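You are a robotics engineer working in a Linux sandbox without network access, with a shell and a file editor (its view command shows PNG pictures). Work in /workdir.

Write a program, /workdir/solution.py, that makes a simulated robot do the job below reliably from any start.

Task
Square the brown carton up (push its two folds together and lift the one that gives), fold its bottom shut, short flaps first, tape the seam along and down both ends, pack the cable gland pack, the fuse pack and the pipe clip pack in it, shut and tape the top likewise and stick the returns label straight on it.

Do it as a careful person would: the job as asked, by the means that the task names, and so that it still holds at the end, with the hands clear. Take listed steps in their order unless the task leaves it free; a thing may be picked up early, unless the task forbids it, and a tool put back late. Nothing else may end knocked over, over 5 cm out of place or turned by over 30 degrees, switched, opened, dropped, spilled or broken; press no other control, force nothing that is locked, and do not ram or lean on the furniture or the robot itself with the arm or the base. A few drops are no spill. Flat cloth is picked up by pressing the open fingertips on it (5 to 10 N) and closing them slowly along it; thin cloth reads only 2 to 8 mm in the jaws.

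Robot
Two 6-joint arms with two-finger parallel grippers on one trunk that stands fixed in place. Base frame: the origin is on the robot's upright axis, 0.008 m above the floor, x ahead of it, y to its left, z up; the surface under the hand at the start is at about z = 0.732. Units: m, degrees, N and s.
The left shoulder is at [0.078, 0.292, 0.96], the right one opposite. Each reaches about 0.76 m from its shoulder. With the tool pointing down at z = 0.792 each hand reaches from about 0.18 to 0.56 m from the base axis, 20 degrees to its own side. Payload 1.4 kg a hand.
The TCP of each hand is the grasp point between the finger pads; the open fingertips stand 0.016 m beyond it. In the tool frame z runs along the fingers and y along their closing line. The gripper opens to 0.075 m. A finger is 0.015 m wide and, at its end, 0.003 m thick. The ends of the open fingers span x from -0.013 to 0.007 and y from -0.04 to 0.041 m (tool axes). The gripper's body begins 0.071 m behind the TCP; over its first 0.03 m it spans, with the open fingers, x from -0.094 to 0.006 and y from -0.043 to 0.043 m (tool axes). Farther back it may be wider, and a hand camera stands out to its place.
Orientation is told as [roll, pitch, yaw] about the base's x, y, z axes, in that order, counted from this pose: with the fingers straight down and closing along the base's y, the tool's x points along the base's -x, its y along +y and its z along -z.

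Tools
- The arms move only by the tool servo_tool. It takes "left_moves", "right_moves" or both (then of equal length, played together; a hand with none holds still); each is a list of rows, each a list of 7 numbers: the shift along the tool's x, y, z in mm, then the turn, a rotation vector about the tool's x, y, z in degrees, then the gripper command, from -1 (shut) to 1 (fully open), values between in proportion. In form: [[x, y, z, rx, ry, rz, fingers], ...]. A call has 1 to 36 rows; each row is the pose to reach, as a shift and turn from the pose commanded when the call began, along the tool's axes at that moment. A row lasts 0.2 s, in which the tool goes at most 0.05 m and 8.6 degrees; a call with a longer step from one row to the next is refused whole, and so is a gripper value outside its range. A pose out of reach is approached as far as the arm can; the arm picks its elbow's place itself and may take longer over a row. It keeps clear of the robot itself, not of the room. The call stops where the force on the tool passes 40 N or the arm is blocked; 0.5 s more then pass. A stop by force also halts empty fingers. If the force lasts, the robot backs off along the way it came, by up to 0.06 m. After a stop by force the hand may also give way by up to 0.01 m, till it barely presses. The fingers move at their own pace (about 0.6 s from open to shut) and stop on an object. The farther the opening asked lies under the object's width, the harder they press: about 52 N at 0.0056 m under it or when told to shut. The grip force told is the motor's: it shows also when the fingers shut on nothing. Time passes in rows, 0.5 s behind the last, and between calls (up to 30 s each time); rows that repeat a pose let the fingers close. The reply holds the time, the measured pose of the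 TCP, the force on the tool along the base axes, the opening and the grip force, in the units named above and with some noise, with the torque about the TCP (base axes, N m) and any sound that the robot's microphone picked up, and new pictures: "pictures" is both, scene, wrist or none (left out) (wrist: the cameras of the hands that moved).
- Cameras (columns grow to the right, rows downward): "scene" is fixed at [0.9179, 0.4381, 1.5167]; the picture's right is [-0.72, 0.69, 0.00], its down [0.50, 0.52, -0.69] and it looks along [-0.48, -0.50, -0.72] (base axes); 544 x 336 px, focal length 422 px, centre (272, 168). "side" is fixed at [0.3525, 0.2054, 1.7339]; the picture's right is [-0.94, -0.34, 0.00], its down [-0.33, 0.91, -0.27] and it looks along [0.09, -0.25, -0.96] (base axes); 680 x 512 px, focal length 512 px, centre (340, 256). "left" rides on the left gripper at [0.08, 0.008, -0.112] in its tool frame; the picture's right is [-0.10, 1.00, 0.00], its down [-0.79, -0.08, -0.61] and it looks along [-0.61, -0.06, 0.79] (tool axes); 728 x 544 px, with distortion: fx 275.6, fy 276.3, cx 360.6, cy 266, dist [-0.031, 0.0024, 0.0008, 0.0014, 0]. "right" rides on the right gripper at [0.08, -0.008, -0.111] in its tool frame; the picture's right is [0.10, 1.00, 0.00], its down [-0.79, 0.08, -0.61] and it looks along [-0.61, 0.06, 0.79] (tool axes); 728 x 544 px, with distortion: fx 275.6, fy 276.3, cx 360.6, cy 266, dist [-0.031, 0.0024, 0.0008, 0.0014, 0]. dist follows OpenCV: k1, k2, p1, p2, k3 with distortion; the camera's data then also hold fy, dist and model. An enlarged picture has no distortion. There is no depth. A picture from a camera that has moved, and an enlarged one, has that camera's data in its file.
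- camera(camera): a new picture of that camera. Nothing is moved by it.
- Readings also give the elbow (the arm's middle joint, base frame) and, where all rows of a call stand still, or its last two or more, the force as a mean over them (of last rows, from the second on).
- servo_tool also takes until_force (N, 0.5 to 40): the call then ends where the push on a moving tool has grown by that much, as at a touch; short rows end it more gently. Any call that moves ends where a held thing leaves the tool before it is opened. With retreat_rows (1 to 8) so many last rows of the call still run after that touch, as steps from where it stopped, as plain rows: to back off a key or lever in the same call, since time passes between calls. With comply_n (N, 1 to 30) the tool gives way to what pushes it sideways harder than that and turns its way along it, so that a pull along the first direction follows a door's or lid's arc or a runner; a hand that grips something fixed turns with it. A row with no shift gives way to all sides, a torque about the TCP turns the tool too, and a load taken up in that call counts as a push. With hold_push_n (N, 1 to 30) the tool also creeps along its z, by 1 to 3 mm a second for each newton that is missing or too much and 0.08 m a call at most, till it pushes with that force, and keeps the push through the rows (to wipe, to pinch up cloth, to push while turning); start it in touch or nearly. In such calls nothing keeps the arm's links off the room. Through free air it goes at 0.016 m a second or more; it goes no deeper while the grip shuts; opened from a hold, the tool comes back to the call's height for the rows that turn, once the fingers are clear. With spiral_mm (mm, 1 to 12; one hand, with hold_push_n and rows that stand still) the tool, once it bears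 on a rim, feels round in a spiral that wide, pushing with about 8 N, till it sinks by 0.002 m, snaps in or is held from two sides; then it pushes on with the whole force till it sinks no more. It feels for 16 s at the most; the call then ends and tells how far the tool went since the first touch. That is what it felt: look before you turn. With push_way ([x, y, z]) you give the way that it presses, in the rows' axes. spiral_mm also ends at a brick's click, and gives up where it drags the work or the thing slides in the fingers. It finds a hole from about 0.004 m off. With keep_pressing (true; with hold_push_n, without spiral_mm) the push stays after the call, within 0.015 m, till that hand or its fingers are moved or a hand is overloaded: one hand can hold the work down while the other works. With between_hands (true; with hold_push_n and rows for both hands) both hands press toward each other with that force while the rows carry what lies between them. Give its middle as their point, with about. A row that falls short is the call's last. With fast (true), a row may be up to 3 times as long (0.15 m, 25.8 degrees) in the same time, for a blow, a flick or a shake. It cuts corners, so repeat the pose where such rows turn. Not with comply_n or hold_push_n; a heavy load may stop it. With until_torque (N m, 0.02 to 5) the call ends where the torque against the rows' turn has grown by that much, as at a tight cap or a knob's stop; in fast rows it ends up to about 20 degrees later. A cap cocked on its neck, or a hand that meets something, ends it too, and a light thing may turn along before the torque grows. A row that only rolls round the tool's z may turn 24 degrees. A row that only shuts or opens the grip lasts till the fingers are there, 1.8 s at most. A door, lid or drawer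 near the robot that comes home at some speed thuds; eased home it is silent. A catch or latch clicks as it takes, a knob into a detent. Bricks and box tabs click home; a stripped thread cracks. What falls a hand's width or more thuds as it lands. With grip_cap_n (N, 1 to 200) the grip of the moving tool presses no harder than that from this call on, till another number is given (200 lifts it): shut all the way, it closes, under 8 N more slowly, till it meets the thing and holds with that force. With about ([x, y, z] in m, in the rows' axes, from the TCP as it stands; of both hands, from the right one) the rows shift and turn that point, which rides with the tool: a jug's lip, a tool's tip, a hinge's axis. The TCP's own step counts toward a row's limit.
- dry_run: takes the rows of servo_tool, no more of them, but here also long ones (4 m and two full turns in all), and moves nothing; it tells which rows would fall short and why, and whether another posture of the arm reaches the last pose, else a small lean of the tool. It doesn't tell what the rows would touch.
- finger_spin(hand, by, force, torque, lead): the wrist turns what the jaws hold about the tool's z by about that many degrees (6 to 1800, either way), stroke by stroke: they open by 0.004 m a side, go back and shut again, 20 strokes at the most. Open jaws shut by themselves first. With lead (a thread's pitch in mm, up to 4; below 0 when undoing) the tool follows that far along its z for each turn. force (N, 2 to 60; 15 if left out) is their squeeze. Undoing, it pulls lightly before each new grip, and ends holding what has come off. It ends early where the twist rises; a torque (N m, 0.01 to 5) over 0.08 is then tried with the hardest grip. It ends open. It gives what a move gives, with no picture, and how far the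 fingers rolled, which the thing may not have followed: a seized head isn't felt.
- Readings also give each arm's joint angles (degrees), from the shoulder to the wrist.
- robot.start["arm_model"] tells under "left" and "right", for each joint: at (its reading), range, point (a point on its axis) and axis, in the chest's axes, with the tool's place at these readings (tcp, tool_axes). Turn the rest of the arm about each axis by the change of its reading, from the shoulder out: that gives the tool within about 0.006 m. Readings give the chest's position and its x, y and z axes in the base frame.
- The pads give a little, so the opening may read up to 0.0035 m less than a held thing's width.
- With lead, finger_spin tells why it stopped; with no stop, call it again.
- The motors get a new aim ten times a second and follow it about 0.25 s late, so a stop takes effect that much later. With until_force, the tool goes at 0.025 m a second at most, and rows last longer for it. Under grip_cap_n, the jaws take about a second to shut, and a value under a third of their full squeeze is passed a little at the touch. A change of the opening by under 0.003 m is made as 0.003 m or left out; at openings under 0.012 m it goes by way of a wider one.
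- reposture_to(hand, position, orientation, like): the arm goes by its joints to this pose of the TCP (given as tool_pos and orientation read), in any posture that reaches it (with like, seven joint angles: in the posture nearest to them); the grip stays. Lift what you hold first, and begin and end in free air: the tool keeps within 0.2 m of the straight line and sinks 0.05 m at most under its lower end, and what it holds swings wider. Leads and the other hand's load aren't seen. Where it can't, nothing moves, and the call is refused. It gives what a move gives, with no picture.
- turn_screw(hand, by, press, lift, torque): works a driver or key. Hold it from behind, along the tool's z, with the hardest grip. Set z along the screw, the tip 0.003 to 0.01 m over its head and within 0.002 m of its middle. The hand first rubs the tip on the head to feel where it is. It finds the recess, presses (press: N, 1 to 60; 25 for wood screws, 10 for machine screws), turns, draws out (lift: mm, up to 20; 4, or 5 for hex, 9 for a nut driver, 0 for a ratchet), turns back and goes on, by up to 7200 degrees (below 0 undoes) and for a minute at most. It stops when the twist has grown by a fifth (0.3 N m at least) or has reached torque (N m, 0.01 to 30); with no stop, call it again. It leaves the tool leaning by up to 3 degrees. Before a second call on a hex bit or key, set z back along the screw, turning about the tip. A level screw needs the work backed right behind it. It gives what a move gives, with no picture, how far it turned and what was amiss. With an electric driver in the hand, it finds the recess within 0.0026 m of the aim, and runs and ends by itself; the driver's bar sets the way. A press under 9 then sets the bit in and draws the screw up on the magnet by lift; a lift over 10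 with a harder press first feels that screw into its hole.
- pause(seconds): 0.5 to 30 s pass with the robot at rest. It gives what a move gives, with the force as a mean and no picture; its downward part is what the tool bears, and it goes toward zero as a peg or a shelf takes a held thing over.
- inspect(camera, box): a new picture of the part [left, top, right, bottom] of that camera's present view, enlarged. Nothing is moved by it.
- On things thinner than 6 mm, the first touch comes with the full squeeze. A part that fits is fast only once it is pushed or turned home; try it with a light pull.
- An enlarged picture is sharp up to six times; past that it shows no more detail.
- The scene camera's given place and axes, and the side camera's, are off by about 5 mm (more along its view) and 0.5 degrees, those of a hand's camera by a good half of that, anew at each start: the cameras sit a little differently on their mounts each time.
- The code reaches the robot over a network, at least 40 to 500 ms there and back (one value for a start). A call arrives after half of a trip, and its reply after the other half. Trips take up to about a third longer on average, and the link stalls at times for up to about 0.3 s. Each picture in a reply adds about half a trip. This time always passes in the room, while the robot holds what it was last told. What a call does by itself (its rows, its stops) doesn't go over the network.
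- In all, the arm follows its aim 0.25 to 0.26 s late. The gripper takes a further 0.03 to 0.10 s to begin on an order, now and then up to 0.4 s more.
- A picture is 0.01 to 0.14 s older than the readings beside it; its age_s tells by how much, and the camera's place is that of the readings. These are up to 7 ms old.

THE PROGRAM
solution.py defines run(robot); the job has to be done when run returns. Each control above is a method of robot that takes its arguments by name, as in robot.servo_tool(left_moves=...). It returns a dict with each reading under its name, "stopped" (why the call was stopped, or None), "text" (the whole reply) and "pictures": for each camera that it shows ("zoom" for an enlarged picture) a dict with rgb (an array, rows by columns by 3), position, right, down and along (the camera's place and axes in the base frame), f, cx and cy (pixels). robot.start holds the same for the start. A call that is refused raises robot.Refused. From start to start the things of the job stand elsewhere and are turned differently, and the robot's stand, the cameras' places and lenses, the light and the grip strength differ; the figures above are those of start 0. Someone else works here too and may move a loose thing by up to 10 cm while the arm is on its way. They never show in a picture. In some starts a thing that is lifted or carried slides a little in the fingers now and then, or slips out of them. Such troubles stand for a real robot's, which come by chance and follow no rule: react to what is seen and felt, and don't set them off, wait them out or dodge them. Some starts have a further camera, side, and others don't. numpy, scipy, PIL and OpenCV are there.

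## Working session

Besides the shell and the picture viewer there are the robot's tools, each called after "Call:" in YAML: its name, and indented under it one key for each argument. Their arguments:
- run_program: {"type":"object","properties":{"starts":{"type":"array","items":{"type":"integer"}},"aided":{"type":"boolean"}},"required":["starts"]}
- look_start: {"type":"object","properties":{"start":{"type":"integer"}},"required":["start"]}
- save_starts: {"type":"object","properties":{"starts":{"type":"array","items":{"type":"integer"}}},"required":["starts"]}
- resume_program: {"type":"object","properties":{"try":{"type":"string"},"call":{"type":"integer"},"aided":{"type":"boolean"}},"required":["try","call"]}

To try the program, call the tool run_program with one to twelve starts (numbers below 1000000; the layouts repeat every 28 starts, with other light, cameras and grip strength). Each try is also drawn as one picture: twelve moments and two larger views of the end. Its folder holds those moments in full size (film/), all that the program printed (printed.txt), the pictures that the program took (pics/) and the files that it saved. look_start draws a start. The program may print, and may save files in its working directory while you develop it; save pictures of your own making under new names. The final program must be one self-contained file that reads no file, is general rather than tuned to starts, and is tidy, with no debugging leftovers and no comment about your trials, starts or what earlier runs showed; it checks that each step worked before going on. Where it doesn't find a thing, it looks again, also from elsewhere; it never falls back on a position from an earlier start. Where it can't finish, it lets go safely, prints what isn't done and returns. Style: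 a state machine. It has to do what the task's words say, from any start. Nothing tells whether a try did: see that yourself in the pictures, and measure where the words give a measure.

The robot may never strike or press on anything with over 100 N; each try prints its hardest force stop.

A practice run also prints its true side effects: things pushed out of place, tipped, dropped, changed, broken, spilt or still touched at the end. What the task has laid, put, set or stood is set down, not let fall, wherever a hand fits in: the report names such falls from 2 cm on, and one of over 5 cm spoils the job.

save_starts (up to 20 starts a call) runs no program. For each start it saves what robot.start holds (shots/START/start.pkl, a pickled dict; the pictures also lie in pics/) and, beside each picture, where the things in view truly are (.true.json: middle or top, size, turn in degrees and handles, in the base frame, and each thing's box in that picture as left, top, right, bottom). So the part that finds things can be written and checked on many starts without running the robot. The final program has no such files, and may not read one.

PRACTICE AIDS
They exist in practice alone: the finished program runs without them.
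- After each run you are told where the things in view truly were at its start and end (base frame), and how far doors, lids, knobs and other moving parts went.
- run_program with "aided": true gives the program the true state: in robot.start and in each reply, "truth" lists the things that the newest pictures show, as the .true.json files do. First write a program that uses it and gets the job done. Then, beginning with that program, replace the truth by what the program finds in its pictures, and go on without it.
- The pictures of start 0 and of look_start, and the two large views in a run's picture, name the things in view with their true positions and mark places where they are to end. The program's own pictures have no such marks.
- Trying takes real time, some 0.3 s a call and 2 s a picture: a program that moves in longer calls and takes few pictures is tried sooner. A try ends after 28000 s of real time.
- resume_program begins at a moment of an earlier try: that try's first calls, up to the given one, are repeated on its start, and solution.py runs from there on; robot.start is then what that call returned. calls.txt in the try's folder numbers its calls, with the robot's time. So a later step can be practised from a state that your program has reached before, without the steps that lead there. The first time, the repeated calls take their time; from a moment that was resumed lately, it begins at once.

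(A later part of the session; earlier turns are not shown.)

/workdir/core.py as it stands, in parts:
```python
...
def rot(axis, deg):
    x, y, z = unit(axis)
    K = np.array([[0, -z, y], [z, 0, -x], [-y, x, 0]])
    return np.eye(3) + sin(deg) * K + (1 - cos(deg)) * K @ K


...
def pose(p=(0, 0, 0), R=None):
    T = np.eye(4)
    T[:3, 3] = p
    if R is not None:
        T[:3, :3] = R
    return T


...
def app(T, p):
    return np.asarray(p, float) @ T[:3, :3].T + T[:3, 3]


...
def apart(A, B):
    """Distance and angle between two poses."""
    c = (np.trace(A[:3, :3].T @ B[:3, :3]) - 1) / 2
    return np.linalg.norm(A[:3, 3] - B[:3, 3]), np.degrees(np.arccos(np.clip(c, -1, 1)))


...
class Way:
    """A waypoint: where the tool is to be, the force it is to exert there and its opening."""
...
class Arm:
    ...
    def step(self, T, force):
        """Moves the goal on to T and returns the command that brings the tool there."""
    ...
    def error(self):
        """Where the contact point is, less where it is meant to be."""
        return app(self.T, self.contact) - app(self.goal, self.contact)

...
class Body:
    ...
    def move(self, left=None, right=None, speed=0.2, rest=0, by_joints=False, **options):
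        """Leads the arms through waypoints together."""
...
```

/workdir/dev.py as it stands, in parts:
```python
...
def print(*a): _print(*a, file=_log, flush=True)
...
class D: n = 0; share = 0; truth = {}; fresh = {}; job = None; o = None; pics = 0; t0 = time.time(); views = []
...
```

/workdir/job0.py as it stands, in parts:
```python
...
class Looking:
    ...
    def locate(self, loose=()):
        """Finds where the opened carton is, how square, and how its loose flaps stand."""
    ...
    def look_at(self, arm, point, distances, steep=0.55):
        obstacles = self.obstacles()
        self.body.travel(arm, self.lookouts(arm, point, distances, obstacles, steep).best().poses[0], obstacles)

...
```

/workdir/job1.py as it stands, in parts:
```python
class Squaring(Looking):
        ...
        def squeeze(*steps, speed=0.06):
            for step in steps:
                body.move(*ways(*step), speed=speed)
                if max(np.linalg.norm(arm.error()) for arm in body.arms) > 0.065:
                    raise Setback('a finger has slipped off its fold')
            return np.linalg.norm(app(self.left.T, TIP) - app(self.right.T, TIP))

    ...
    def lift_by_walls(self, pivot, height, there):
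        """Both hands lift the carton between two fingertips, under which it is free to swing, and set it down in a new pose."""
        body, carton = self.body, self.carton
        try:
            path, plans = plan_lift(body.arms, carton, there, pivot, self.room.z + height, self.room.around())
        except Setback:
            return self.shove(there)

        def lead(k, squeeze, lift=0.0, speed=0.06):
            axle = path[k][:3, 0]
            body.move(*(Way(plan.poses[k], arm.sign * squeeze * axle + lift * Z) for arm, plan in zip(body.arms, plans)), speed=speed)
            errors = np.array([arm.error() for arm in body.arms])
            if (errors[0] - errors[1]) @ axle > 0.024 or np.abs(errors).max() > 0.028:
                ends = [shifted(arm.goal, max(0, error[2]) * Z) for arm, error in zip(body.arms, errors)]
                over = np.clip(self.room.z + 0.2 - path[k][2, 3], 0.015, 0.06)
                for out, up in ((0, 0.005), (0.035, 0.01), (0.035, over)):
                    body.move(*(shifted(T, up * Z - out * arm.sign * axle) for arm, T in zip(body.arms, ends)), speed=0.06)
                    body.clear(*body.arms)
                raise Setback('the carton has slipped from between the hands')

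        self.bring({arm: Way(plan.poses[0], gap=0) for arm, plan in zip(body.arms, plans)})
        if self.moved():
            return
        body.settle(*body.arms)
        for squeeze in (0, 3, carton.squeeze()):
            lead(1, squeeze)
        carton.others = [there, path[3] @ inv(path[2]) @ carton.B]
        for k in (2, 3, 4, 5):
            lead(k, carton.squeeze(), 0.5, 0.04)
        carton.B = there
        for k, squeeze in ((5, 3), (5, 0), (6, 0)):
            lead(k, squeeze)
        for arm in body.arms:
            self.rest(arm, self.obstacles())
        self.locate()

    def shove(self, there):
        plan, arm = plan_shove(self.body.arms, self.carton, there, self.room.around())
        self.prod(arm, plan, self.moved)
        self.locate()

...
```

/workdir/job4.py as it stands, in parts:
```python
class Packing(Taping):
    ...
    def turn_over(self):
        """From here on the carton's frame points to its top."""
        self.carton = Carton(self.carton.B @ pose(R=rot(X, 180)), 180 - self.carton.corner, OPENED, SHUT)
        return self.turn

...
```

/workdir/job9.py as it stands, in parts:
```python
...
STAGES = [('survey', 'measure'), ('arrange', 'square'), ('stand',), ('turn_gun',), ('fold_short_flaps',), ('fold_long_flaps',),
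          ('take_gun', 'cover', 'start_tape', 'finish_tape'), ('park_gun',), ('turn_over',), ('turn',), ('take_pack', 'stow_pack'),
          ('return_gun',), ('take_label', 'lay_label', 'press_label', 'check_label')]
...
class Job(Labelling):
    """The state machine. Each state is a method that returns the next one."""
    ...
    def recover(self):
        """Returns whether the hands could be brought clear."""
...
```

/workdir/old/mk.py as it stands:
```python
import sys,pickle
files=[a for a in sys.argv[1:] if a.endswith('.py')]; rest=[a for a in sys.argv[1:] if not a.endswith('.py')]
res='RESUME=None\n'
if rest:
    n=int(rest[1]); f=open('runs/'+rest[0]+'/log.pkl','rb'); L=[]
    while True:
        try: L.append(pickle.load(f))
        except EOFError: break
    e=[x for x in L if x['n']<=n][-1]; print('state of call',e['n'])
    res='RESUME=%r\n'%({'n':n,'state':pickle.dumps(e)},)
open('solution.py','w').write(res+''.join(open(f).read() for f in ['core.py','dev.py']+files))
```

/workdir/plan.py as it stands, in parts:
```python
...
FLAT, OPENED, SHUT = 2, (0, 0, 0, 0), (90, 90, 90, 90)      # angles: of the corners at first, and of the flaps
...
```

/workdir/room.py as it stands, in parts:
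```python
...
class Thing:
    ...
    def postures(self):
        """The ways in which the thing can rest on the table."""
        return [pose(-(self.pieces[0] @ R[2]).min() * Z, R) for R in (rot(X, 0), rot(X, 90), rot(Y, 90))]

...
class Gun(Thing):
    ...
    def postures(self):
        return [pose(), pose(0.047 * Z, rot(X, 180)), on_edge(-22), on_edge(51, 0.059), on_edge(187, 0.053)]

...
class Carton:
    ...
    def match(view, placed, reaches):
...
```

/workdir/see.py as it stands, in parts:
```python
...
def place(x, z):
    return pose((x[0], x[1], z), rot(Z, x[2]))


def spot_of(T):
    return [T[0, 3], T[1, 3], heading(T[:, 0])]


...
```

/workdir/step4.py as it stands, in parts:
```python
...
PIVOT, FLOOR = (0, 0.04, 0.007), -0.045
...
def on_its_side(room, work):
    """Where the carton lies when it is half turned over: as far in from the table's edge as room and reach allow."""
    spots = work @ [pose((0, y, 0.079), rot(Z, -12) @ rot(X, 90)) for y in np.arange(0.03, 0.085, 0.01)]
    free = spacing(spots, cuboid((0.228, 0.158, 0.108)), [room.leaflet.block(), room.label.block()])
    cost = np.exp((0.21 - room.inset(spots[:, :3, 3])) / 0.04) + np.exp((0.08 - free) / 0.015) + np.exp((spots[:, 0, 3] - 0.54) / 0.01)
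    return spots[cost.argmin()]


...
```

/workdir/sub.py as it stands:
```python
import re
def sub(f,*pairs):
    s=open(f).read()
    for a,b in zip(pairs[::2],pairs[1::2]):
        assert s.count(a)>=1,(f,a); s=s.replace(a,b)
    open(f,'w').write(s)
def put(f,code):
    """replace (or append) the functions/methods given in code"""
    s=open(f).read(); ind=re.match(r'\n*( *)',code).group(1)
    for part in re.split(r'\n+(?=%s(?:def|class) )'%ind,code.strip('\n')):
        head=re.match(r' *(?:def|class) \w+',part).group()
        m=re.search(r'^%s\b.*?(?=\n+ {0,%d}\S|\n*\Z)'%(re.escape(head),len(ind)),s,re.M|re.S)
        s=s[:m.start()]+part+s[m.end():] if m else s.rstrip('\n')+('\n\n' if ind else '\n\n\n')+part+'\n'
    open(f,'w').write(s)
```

```bash
cd /workdir; cat > tz.py <<'E'
import sys,re,glob
for r in sys.argv[1:]:
  for f in sorted(glob.glob('runs/%s_start*/log.txt'%r)):
    seq=[]
    for l in list(open(f))+['  0 travel']:
        m=re.match(r'\s+(\d+) lead l \S+ e (\S+) F (\S+) g \S+ \| r \S+ e (\S+) F (\S+)',l)
        if m: seq.append((m[1],m[2].split(',')[2],m[4].split(',')[2],m[3].split(',')[2],m[5].split(',')[2]))
        elif re.match(r'\s+\d+ (travel|come)',l) and seq:
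            print(f[5:17],seq[0][0],' '.join('%3s/%-3s'%s[1:3] for s in seq[:8]),' F',' '.join('%s/%s'%s[3:5] for s in seq[2:6])); seq=[]
E
python3 tz.py 174 173 ; grep -n "def pressing" -B3 -A22 core.py; grep -n "def settle" -A22 core.py;  grep -n "def move" -A45 core.py
```

```text
174_start449 366  -1/-0   -1/1     1/1     5/-0    3/4    -6/7    -3/10   -6/2    F -3/0 -1/1 3/1 4/-0
174_start450 355  -1/-3   -0/-3    2/-1    7/-4    9/-4   15/-2    3/5    -2/1    F -2/-0 -0/1 2/2 0/1
174_start451 381   2/-5    3/-5    3/-4    7/-6   27/-10  32/-7    1/-5   -0/-2   F -1/1 1/2 2/2 -1/2
174_start452 487   2/-2    1/-2    3/-0    8/-2   22/-5   32/-7    4/-2    1/-0   F -2/0 -0/1 1/1 -1/2
174_start452 511   1/-1    1/-1    2/-0    3/-2    5/4     6/0     9/7     6/4    F -0/-0 -0/0 -1/0 0/0
174_start453 504  -2/-0   -2/2    -1/3     1/2    10/-1    5/1     5/4     3/3    F -1/0 -0/1 0/0 1/-0
174_start454 534   2/-1    2/-1    4/-1   11/-0   25/-4   25/-3   17/-2    7/-3   F -2/0 -1/1 2/2 -1/1
174_start454 558   1/-1    2/-1    3/0    10/-1   27/-4   32/-5    2/-1    0/-1   F -1/-0 -1/0 -0/2 -1/2
174_start454 584   1/-1    1/-1    1/-1    2/0     5/1     5/0     6/1     5/-1   F -0/0 0/1 -0/0 1/0
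174_start455 353  -1/-1   -2/-1    0/1     9/2     7/0    10/3     5/3     1/-0   F -2/0 0/1 3/1 -0/1
174_start456 396  -1/-1    1/-0    2/-0    5/-0    9/-2   10/1     7/-3    1/-3   F -2/-0 0/0 3/2 1/0
173_start443 348  -1/-4   -1/-4    1/-3    7/-2    7/-3   12/-2    7/-0    2/-1   F -1/-0 0/1 3/1 -1/1
173_start443 377  -2/-4   -1/-3   -1/-2   -2/-1   -1/-3    4/-3    4/-0    1/-4   F -0/0 0/1 1/2 0/2
173_start443 408  -3/0    -3/1    -2/2     1/3     5/1     4/2     2/2    -1/0    F 1/0 2/1 2/2 -1/-0
173_start443 437  -1/-4   -1/-4   -1/-3    0/-4    1/-3    1/-3    2/-2   -0/-6   F -0/-0 1/0 -0/2 -0/2
173_start443 466  -3/-4   -3/-3   -2/-2    4/-4    7/-2    7/1     3/2    -3/1    F -1/-0 0/1 3/1 2/0
173_start443 494  -1/-4   -1/-4   -0/-3    0/-2    1/-3    3/-3    5/-0    2/-5   F -1/-0 -0/0 0/2 0/2
173_start443 525  -1/-2   -3/-1   -1/-1    2/-2    6/-2    5/1     3/2    -5/-0   F -2/1 0/1 4/2 2/-0
173_start443 556  -1/-3   -1/-3    0/1    -1/-1    2/-3    2/-2    4/-1    1/-3   F -1/-0 0/0 0/2 0/2
173_start443 586  -2/-2   -3/-1   -2/-0    5/-2    8/-2    7/2     7/0     4/-0   F 0/1 1/1 4/2 -0/1
173_start443 616  -1/-4   -3/-4   -2/-2   -2/-3    1/-4    3/-4    3/-2   -0/-4   F -1/-0 1/0 1/2 0/2
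173_start443 645  -1/-4   -3/-3   -1/-3    5/-3    7/-3    7/0     4/2     1/-0   F -1/0 0/1 4/1 0/1
319-        T, points, axes = fk(self.sign, q)
320-        return cross(axes, (T[..., :3, :] @ [*point, 1])[..., None, :] - points)
321-
322:    def pressing(self, poses, force):
323-        """Where the tool is commanded to when its fingertips exert a force in these poses."""
324-        q = ik(self.sign, poses)[0]
325-        return fk(self.sign, q + np.degrees(self.levers(q, TIP) @ force / STIFFNESS))[0]
326-
327-    def step(self, T, force):
328-        """Moves the goal on to T and returns the command that brings the tool there."""
329-        q = ik(self.sign, T)[0]
330-        change = q - ik(self.sign, self.goal)[0]
331-        self.lead = np.clip(self.lead + change / 0.4, -1, 1)
332-        self.trim = self.trim * np.exp(-np.abs(change).max() / 25)
333-        self.goal, self.force = T, force
334-        torque = self.levers(q, self.contact) @ force + self.levers(q, self.middle) @ (self.weight * Z)
335-        return self.limited(self.as_told(fk(self.sign, q + np.degrees(torque / STIFFNESS) + self.lead * DEAD_BAND + self.trim)[0]))
336-
337-    def limited(self, command):
338-        return fk(self.sign, np.clip(ik(self.sign, command, LEAST_BEND)[0], JOINT_LOW - 2, JOINT_HIGH + 2))[0]
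339-
340-    def error(self):
341-        """Where the contact point is, less where it is meant to be."""
342-        return app(self.T, self.contact) - app(self.goal, self.contact)
343-
344-    def correct(self, blocked=()):
466:    def settle(self, *arms, within=0.002, blocked=(), tries=3):
467-        """Corrects the arms until their contact points are where they are meant to be. Returns whether they are."""
468-        for left in range(tries, -1, -1):
469-            off = [arm for arm in arms if
470-                   np.linalg.norm(arm.error() - sum((d * (d @ arm.error()) for d in blocked), np.zeros(3))) > within]
471-            if not off or not left:
472-                return not off
473-            for arm in off:
474-                arm.correct(blocked)
475-            self.move(**{arm.name: Way(arm.goal, arm.force) for arm in off})
476-
477-    def grip(self, arm, gap, cap=200):
478-        self.go(arm, Way(arm.goal, arm.force, gap), rest=7, grip_cap_n=cap)
479-        return arm.gap
480-
481-    def wait(self, seconds):
482-        self.take(self.robot.pause(seconds=seconds))
483-
484-    def anchor(self, arm):
485-        """Rows count from an arm's last command. When a call has ended early that is in doubt, so it is given one outright."""
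486-        T, arm.adrift = arm.limited(arm.told), True
487-        angles = Rotation.from_matrix(T[:3, :3] @ DOWN).as_euler('xyz', degrees=True)
488-        with suppress(self.robot.Refused):
379:    def move(self, left=None, right=None, speed=0.2, rest=0, by_joints=False, **options):
380-        """Leads the arms through waypoints together."""
381-        ways = {}
382-        for arm, way in ((self.left, left), (self.right, right)):
383-            if way is not None:
384-                ways[arm] = [w if isinstance(w, Way) else Way(w) for w in (way if isinstance(way, list) else [way])]
385-        rows = []
386-        for i in range(max(map(len, ways.values()))):
387-            legs = {arm: (Way(arm.goal, arm.force, arm.order), way[min(i, len(way) - 1)]) for arm, way in ways.items()}
388-            count = max(self.rows_for(arm, a.T, b.T, speed, by_joints) for arm, (a, b) in legs.items())
389-            self.trail.append({arm: None if by_joints else Way(arm.goal, gap=arm.order) for arm in ways})
390-            for t in np.arange(1, count + 1) / count:
391-                rows.append({})
392-                for arm, (a, b) in legs.items():
393-                    if by_joints:
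394-                        T = fk(arm.sign, (1 - t) * ik(arm.sign, a.T)[0] + t * ik(arm.sign, b.T)[0])[0]
395-                    else:
396-                        T = blend(a.T, b.T, t)
397-                    arm.order = a.gap if b.gap is None else b.gap if by_joints else (1 - t) * a.gap + t * b.gap
398-                    rows[-1][arm] = arm.step(T, (1 - t) * a.force + t * b.force), arm.order
399-        self.play(rows + rows[-1:] * rest, options)
400-
401-    @staticmethod
402-    def rows_for(arm, A, B, speed, by_joints):
403-        length, angle = apart(A, B)
404-        if by_joints:
405-            angle = max(angle, np.abs(ik(arm.sign, A)[0] - ik(arm.sign, B)[0]).max())
406-        return max(1, int(np.ceil(max(length / (0.2 * speed), angle / min(8.3, 3 + 25 * speed)))))
407-
408-    def play(self, rows, options):
409-        """Sends rows of commands. A stop makes both arms slack, so one that only holds still is told its command
410-        again. Something that slides out of a hand which carries nothing is no reason to stop."""
411-        moving, through, self.heard, patience = list(rows[0]), True, '', len(rows) + 2
412-        while rows:
413-            batch, last = [], {arm: arm.command for arm in rows[0]}
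414-            for row in rows:
415-                parts = max(self.rows_for(arm, last[arm], T, 0.24, False) for arm, (T, _) in row.items())
416-                batch += [{arm: (blend(last[arm], T, (k + 1) / parts), gap) for arm, (T, gap) in row.items()}
417-                          for k in range(parts)]
418-                last = {arm: T for arm, (T, _) in row.items()}
419-            moves = {}
420-            for arm in last:
421-                steps = [(inv(arm.command) @ row[arm][0], row[arm][1]) for row in batch[:36]]
422-                moves[arm.name + '_moves'] = [
423-                    [*(1000 * D[:3, 3]).tolist(), *rotvec(D[:3, :3]).tolist(), min(1.0, float(2 * gap / OPEN - 1))]
424-                    for D, gap in steps]
```

```bash
cd /workdir; python3 - <<'E'
from sub import *
sub('job1.py','''        def lead(k, squeeze, lift=0.0, speed=0.06):
            axle = path[k][:3, 0]
            body.move(*(Way(plan.poses[k], arm.sign * squeeze * axle + lift * Z) for arm, plan in zip(body.arms, plans)), speed=speed)
            errors = np.array([arm.error() for arm in body.arms])
            if (errors[0] - errors[1]) @ axle > 0.024 or np.abs(errors).max() > 0.028:
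''','''        lifts = np.full(2, 0.5)

        def lead(k, share, speed=0.06):
            """A hand that squeezes tends to ride up or down, so its lift is trimmed from step to step."""
            axle = path[k][:3, 0]
            body.move(*(Way(plan.poses[k], share * (arm.sign * carton.squeeze() * axle + (k > 1) * lift * Z))
                        for arm, plan, lift in zip(body.arms, plans, lifts)), speed=speed)
            errors = np.array([arm.error() for arm in body.arms])
            lifts[:] -= 30 * errors[:, 2]
            if (errors[0] - errors[1]) @ axle > 0.026 or np.abs(errors).max() > 0.045:
''',"""            return self.shove(there)

        lifts""","""            return self.shove(there)
        lifts""",
"""        for squeeze in (0, 3, carton.squeeze()):
            lead(1, squeeze)""","""        for share in (0, 0.35, 1):
            lead(1, share)""","lead(k, carton.squeeze(), 0.5, 0.04)","lead(k, 1, 0.04)",
"""        for k, squeeze in ((5, 3), (5, 0), (6, 0)):
            lead(k, squeeze)""","""        for k, share in ((5, 0.35), (5, 0), (6, 0)):
            lead(k, share)""")
E
cat > x3.py <<'E'

def probe(self):
    if self.carton.lower != SHUT: self.turn_over()
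    up = self.work @ pose(0.127 * Z, rot(Z, 3) @ rot(X, 180))
    there = on_its_side(self.room, self.work)
    def attempt(name, *a):
        for _ in range(3):
            n=D.n; was=self.carton.B
            try: self.lift_by_walls(*a); r='ok'
            except Setback as e:
                r='SLIP' if 'slipped' in str(e) else str(e); self.recover()
                below = place(spot_of(there), self.room.z)
                self.carton.B, self.carton.others = there, [B for y in (-0.06, 0.09) for B in self.carton.postures(below @ pose(y * Y))]
                self.look_at(self.left, app(there, -0.11 * X), (0.36, 0.43)); self.locate()
            if r!='ok' or apart(was,self.carton.B)[1]>60: break
        print('TRIAL',name,n,r,apart(a[-1],self.carton.B))
    for trial in range(4):
        if self.carton.B[2,2]>-0.5: attempt('back',(0,0,-0.025),0.185,up@pose(R=rot(Z,3*trial)))
        if self.carton.B[2,2]<-0.5: attempt('fwd',PIVOT,0.187,there)
Job.probe=probe; STAGES.append(('probe',))
E
python3 mk.py 174_start451 'turn#0' as=probe x3.py
```

```text
resume 174_start451 371
```

Call:
resume_program:
  try: "174_start451"
  call: 371
  aided: true

```text
start 451: the program ran to its end; ended at 878 s after 170 calls; force stops 0; side effects: none; picture: runs/175_start451/film.png
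truly, at the start (base frame, m): brown carton middle [0.524, -0.245, 0.744], turned -118.0 degrees; cable gland pack middle [0.476, 0.131, 0.762], turned 18.0 degrees; brown carton inside top [0.484, -0.224, 0.82], turned -118.0 degrees; fuse pack middle [0.309, -0.086, 0.752], turned -89.0 degrees; pipe clip pack middle [0.457, 0.026, 0.761], turned -88.0 degrees; returns label middle [0.585, 0.075, 0.817], turned -93.0 degrees; brown carton back bottom flap middle [0.376, -0.337, 0.753], turned to 0.0 degrees (shut 90.0, open 0.0); brown carton right bottom flap middle [0.363, -0.37, 0.746], turned to -0.0 degrees (shut 90.0, open 0.0); brown carton front bottom flap middle [0.445, -0.204, 0.744], turned to 0.0 degrees (shut 90.0, open 0.0); brown carton left bottom flap middle [0.465, -0.174, 0.75], turned to 0.0 degrees (shut 90.0, open 0.0); brown carton back wall middle [0.454, -0.378, 0.753], turned to 178.0 degrees (shut 90.0, open 0.0); brown carton right wall middle [0.438, -0.409, 0.746], turned to 2.0 degrees (shut 90.0, open 0.0); brown carton left wall middle [0.54, -0.214, 0.75], turned to 2.0 degrees (shut 90.0, open 0.0); brown carton back top flap middle [0.533, -0.419, 0.753], turned to 0.0 degrees (shut 90.0, open 0.0); brown carton right top flap middle [0.514, -0.448, 0.746], turned to -0.0 degrees (shut 90.0, open 0.0); brown carton front top flap middle [0.603, -0.286, 0.744], turned to 0.0 degrees (shut 90.0, open 0.0)
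truly, at the end (base frame, m): brown carton middle [0.473, -0.073, 0.897], turned -59.0 degrees; cable gland pack middle [0.476, 0.131, 0.762], turned 18.0 degrees; brown carton inside top [0.512, -0.049, 0.821], turned -59.0 degrees; fuse pack middle [0.6, 0.301, 0.752], turned 30.0 degrees; pipe clip pack middle [0.424, 0.298, 0.761], turned 45.0 degrees; returns label middle [0.585, 0.075, 0.817], turned -93.0 degrees; brown carton front top flap middle [0.398, -0.119, 0.896], turned to 1.3 degrees (shut 90.0, open 0.0); brown carton right top flap middle [0.461, -0.215, 0.821], turned to 0.0 degrees (shut 90.0, open 0.0); blue tape gun middle [0.385, -0.493, 0.771], turned 50.0 degrees; brown carton right wall middle [0.533, -0.171, 0.82], turned to 87.4 degrees (shut 90.0, open 0.0); brown carton left top flap middle [0.344, -0.024, 0.82], turned to -0.1 degrees (shut 90.0, open 0.0); brown carton back top flap middle [0.401, -0.124, 0.744], turned to 0.7 degrees (shut 90.0, open 0.0); brown carton left wall middle [0.417, 0.02, 0.82], turned to 87.4 degrees (shut 90.0, open 0.0); brown carton front bottom flap middle [0.517, -0.046, 0.859], turned to 90.0 degrees (shut 90.0, open 0.0); brown carton left bottom flap middle [0.477, 0.012, 0.822], turned to 89.7 degrees (shut 90.0, open 0.0); brown carton back wall middle [0.477, -0.078, 0.744], turned to 92.6 degrees (shut 90.0, open 0.0)
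truly, parts that move: brown carton back bottom flap turns from 90 (shut) to 0 (open) degrees: 0 at the start, -13.7 to 90.3 on the way, 90 at the end; brown carton right bottom flap turns from 90 (shut) to 0 (open) degrees: -0 at the start, -0 to 114.8 on the way, 89.7 at the end; brown carton front bottom flap turns from 90 (shut) to 0 (open) degrees: 0 at the start, -1.7 to 90.3 on the way, 90 at the end; brown carton left bottom flap turns from 90 (shut) to 0 (open) degrees: 0 at the start, -0.1 to 117.9 on the way, 89.7 at the end; brown carton back wall turns from 90 (shut) to 0 (open) degrees: 178 at the start, 45 to 178 on the way, 92.6 at the end; brown carton right wall turns from 90 (shut) to 0 (open) degrees: 2 at the start, 2 to 135 on the way, 87.4 at the end; brown carton left wall turns from 90 (shut) to 0 (open) degrees: 2 at the start, 2 to 135 on the way, 87.4 at the end; brown carton back top flap turns from 90 (shut) to 0 (open) degrees: 0 at the start, -0.1 to 5 on the way, 0.7 at the end
```

```bash
cd /workdir; grep TRIAL runs/175_start451/log.txt | cut -c1-200; python3 tz.py 175
```

```text
TRIAL fwd 371 ok (np.float64(0.0035641218631988687), np.float64(0.5252607931800363))
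TRIAL back 396 ok (np.float64(0.006675684396810072), np.float64(0.38819991626052))
TRIAL fwd 420 ok (np.float64(0.005678439511980556), np.float64(0.16184461217590962))
TRIAL back 445 ok (np.float64(0.004302712376774389), np.float64(0.8663232123241538))
TRIAL fwd 470 ok (np.float64(0.004062994749993357), np.float64(0.5027144555104198))
TRIAL back 494 ok (np.float64(0.0049421528151276945), np.float64(0.4563341627801154))
TRIAL fwd 517 ok (np.float64(0.005901972277504043), np.float64(1.4087035943183048))
175_start451 381   0/-2    2/-2    4/-2    9/-2   18/-5    4/1     1/4    -1/3    F -3/1 0/2 2/2 2/2
175_start451 405  -2/-3   -2/-4   -1/-4    8/-4   17/-6   11/-3    3/-2    1/-4   F -1/-0 -0/1 0/3 1/3
175_start451 430   0/-2    1/-3    0/-1    4/-2    8/-2   15/-1    5/5     3/3    F -2/1 -0/2 2/1 0/2
175_start451 455   1/-3    0/-3    1/-3    1/-2    9/-5   13/-4    4/0     2/-3   F -0/-0 1/1 -1/3 1/2
175_start451 479  -0/-2    0/-1    2/-0    6/-0   17/-2    4/1    -0/2    -2/2    F -3/1 -1/1 2/1 3/1
175_start451 502   0/-3   -1/-3   -1/-3    1/-4   15/-6   10/-2    5/0     2/-5   F -0/-0 1/1 -2/3 1/2
175_start451 526  -1/-3    1/-2    2/-2    5/-3    7/-3    7/3     3/2     2/2    F -0/1 2/2 3/2 1/1
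```

```bash
cd /workdir; sed -i 's/lifts\[:\] -= 30 \*/lifts[:] -= 40 */' job1.py; awk '$1>=95 && $1<=101 || $1>=135 && $1<=156' runs/174_start452/log.txt | grep "squeeze\|let_go\|come" | cut -c1-175
```

```text
  95 squeeze l 459,58,735 e -1,-1,0 F -0,0,0 g 0 | r 471,-344,736 e -0,1,-1 F -0,-0,-1 g 11 # wall 2  @460,-140,738 y-88 t0 
  96 squeeze l 455,61,729 e -4,2,-6 F 0,0,-3 g 0 | r 471,-344,735 e -0,0,-2 F -0,-0,-3 g 11 # wall 2  @460,-140,738 y-88 t0 
  97 squeeze l 455,17,743 e -5,-33,8 F 1,-2,-1 g 0 | r 463,-307,738 e -8,29,0 F -1,2,1 g 11 # wall 2  @459,-115,738 y-89 t0 
  98 squeeze l 455,-5,749 e -4,-56,15 F 0,-1,-1 g 0 | r 450,-279,742 e -21,56,5 F -0,0,0 g 11 # wall 2  @458,-99,738 y-90 t0 
  99 squeeze l 455,-17,754 e -5,-67,20 F 0,-1,-1 g 0 | r 445,-263,776 e -26,72,19 F -0,-0,2 g 11 # wall 2  @456,-94,738 y-91 t0 
  100 come_away l 464,33,739 e 4,-17,4 F 0,2,-1 g 0 | r 467,-332,757 e -4,3,-0 F 0,-1,1 g 11 # wall 2  @460,-84,738 y-91 t0 
  135 squeeze l 413,66,733 e -1,-0,-0 F 0,0,0 g 0 | r 518,-321,740 e -1,0,0 F -0,-0,0 g 6 # wall 2  @460,-127,738 y-75 t0 
  136 squeeze l 411,69,728 e -4,3,-5 F 0,0,-2 g 0 | r 515,-321,736 e -3,0,-4 F 0,-0,-2 g 6 # wall 2  @460,-127,738 y-75 t0 
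  137 squeeze l 418,53,730 e 2,-5,-4 F 1,-6,-4 g 0 | r 507,-307,737 e -9,6,-3 F -1,8,-6 g 6 # wall 2  @460,-126,738 y-75 t0 
  138 squeeze l 418,52,730 e 2,-6,-4 F 3,-10,-4 g 0 | r 506,-305,737 e -10,8,-3 F -2,11,-6 g 5 # wall 2  @460,-126,738 y-75 t0 
  139 squeeze l 419,52,730 e 2,-6,-3 F 3,-12,-4 g 0 | r 506,-303,763 e -11,10,3 F -3,13,-1 g 5 # wall 2  @460,-125,750 y-75 t4 
  140 squeeze l 419,50,731 e 3,-7,-3 F 5,-18,-4 g 0 | r 506,-298,778 e -10,15,8 F -4,19,-1 g 5 # wall 2  @460,-124,758 y-75 t6 
  141 squeeze l 419,50,731 e 3,-7,-2 F 5,-17,-4 g 0 | r 506,-299,776 e -9,7,-5 F -5,17,1 g 5 # wall 3  @460,-124,757 y-75 t6 
  142 squeeze l 419,51,730 e 2,-6,-3 F 4,-13,-2 g 0 | r 501,-293,795 e -11,3,-6 F -3,14,0 g 10 # wall 25  @457,-120,767 y-76 t0 
  143 squeeze l 432,23,739 e 15,-34,6 F 1,-3,3 g 0 | r 476,-242,820 e -33,43,2 F -1,3,1 g 17 # wall 66  @456,-115,812 y-78 t1 
  144 squeeze l 423,34,732 e 6,-23,0 F 0,-0,4 g 0 | r 477,-236,839 e -26,29,-2 F -0,2,-0 g 25 # wall 55  @450,-108,821 y-76 t8 
  145 squeeze l 419,44,730 e 2,-13,-2 F 0,1,3 g 0 | r 481,-222,858 e -14,16,-3 F -0,1,0 g 25 # wall 47  @449,-98,830 y-74 t15 
  146 squeeze l 417,50,730 e 0,-7,-2 F 0,0,2 g 0 | r 474,-200,871 e -13,7,-6 F -0,2,-0 g 25 # wall 43  @444,-86,842 y-75 t21 
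  147 squeeze l 414,42,771 e -5,-3,-6 F 1,-1,4 g 0 | r 475,-190,881 e -9,4,-1 F -1,4,-2 g 25 # wall 44  @446,-90,881 y-74 t20 
  148 squeeze l 417,30,810 e -8,5,-11 F 1,-5,2 g 0 | r 475,-179,889 e -5,2,3 F -1,5,-2 g 25 # wall 39  @452,-102,922 y-72 t22 
  149 squeeze l 435,-12,867 e 4,-15,15 F 0,-1,0 g 0 | r 465,-157,891 e -12,14,5 F 0,1,0 g 25 # wall 27  @454,-92,896 y-102 t52 
  150 squeeze l 443,-37,897 e 5,-15,17 F -0,-1,0 g 0 | r 465,-147,893 e -9,14,8 F -0,2,-1 g 25 # wall 27  @466,-85,896 y-96 t54 
  152 squeeze l 434,-13,823 e 2,-11,9 F 0,1,0 g 0 | r 471,-172,882 e -8,8,-2 F -0,-1,0 g 25 # wall 25  @468,-100,881 y-88 t43 
  153 squeeze l 444,-22,780 e 13,-25,49 F 2,-2,-9 g 0 | r 481,-196,875 e -2,-3,-9 F 0,1,-0 g 25 # wall 2  @478,-104,866 y-82 t45 
  154 squeeze l 445,-18,773 e 14,-21,42 F 1,-2,-9 g 0 | r 484,-215,880 e -5,0,-5 F 0,-1,1 g 25 # wall 2  @479,-108,864 y-82 t44 
  155 squeeze l 446,-5,758 e 17,-18,32 F -0,1,-6 g 0 | r 496,-246,888 e -1,-0,-1 F -0,-0,0 g 25 # wall 2  @481,-118,851 y-82 t38 
  156 let_go l 416,40,766 e -5,-3,1 F -0,1,1 g 0 | r 490,-286,915 e -2,1,-2 F -1,-1,1 g 25 # wall 3  @478,-137,739 y-82 t0 
```

```bash
cd /workdir; python3 mk.py; cat job9.py
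```

```text
# The states in their order. A setback sends the job back to the first one of its line.
STAGES = [('survey', 'measure'), ('arrange', 'square'), ('stand',), ('turn_gun',), ('fold_short_flaps',), ('fold_long_flaps',),
          ('take_gun', 'cover', 'start_tape', 'finish_tape'), ('park_gun',), ('turn_over',), ('turn',), ('take_pack', 'stow_pack'),
          ('return_gun',), ('take_label', 'lay_label', 'press_label', 'check_label')]
TASKS = ['square the carton', 'fold the bottom', 'tape the bottom', 'pack the cable gland pack', 'pack the fuse pack',
         'pack the pipe clip pack', 'fold the top', 'tape the top', 'put the tape gun back', 'stick the label on straight']
MOST_ENTRIES, MOST_SETBACKS = 20, 6


class Job(Labelling):
    """The state machine. Each state is a method that returns the next one."""

    def run(self, state):
        entries, setbacks = Counter(), self.setbacks
        while state:
            name = state.__name__
            entries[name] += 1
            first = next(stage[0] for stage in STAGES if name in stage)
            if name == first:
                self.body.clear(*self.body.arms)
            try:
                if entries[name] > MOST_ENTRIES:
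                    raise Setback('this step is not getting anywhere')
                state = self.enter(state)
            except Exception as setback:
                print('%s: %s' % (name, setback))
                setbacks[name] += 1
                go_on = self.recover() and setbacks[name] < MOST_SETBACKS
                state = go_on and getattr(self, first)
        left = [task for task in TASKS if task not in self.done]
        print('Not done: %s.' % ', '.join(left) if left else 'The job is done.')

    def enter(self, state):
        return state()

    def recover(self):
        """Returns whether the hands could be brought clear."""
        for _ in range(3):
            try:
                self.come_away()
                return True
            except Exception as setback:
                print('recover: %s' % setback)
        return False

    def come_away(self):
        """Both hands stop pressing, put back what they hold and go to rest. What they have lost is looked for."""
        body, room = self.body, self.room
        if self.work is None:
            return
        if self.carton:
            self.carton.sprung = True
        body.move(*(arm.goal for arm in body.arms))
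        held = {getattr(self, thing.holder): thing for thing in [room.gun] + room.packs if thing.held is not None}
        for arm in [arm for arm in held if arm.gap < 0.01]:
            self.feel(arm, held.pop(arm))
        self.retrace()
        for arm, thing in held.items():
            self.put(arm, thing, thing.T)
        for thing in [room.gun] + room.packs:
            if thing.fallen and not (thing in room.packs and self.carton and self.inside(thing)):
                self.set_right(thing)
            thing.fallen = False

    def set_right(self, thing):
        """Finds a thing that has fallen and brings it to lie as it did. The gun may also have rolled out of reach."""
        for _ in range(9):
            self.seek(thing, self.obstacles())
            up = thing.T[2, 2].round()
            if not up:
                self.lay_flat(thing)
            elif thing is self.room.gun and not in_reach(self.right, thing, moving_holds(up), self.room.around(thing), 4 + up):
                self.draw([self.right], thing, [HUB.mean(0) * [1, 1, up > 0]], 10)
            elif up < 0:
                self.put(self.right, thing, self.fetch(self.right, thing, lambda: plan_roll(self.right, self.room, self.work)))
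            else:
                return
        raise Setback('the %s cannot be set right' % thing.name)

    def lay_flat(self, thing):
        """Pushes over a thing that stands on edge. A gun that has no room to fall is taken as it stands, if the hand gets at it."""
        around, way = self.obstacles(thing), None
        if thing is self.room.gun and spacing(thing.T, ROLL - 0.09 * Z, around[1:]) < 0:
            with suppress(Setback):
                way = plan_park(self.right, self.room, self.work)
        if way:
            self.turn_gun()
        else:
            plan, arm = plan_topple(self.body.arms, self.room, thing, around)
            self.prod(arm, plan)

    def retrace(self):
        """The hands go back the way they came since they were last in free air, and grasp nothing. From there the empty ones go to rest."""
        body, busy = self.body, list(self.body.arms)
        trail, body.trail = body.trail, []
        try:
            while busy and trail:
                for arm in [arm for arm in busy if trail[-1].get(arm, 0) is None or arm.clearance(arm.q, self.obstacles()) > 0.015]:
                    if arm.order:
                        arm.carry()
                    if not arm.weight:
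                        self.rest(arm, self.obstacles())
                    busy.remove(arm)
                ways = {arm.name: Way(way.T, gap=max(way.gap, arm.order)) for arm, way in trail.pop().items() if arm in busy}
                if ways:
                    body.move(**ways, speed=0.08)
        finally:
            body.trail = trail
            body.clear(*(arm for arm in body.arms if arm not in busy))


def run(robot):
    job = Job(robot)
    job.run(job.survey)
```

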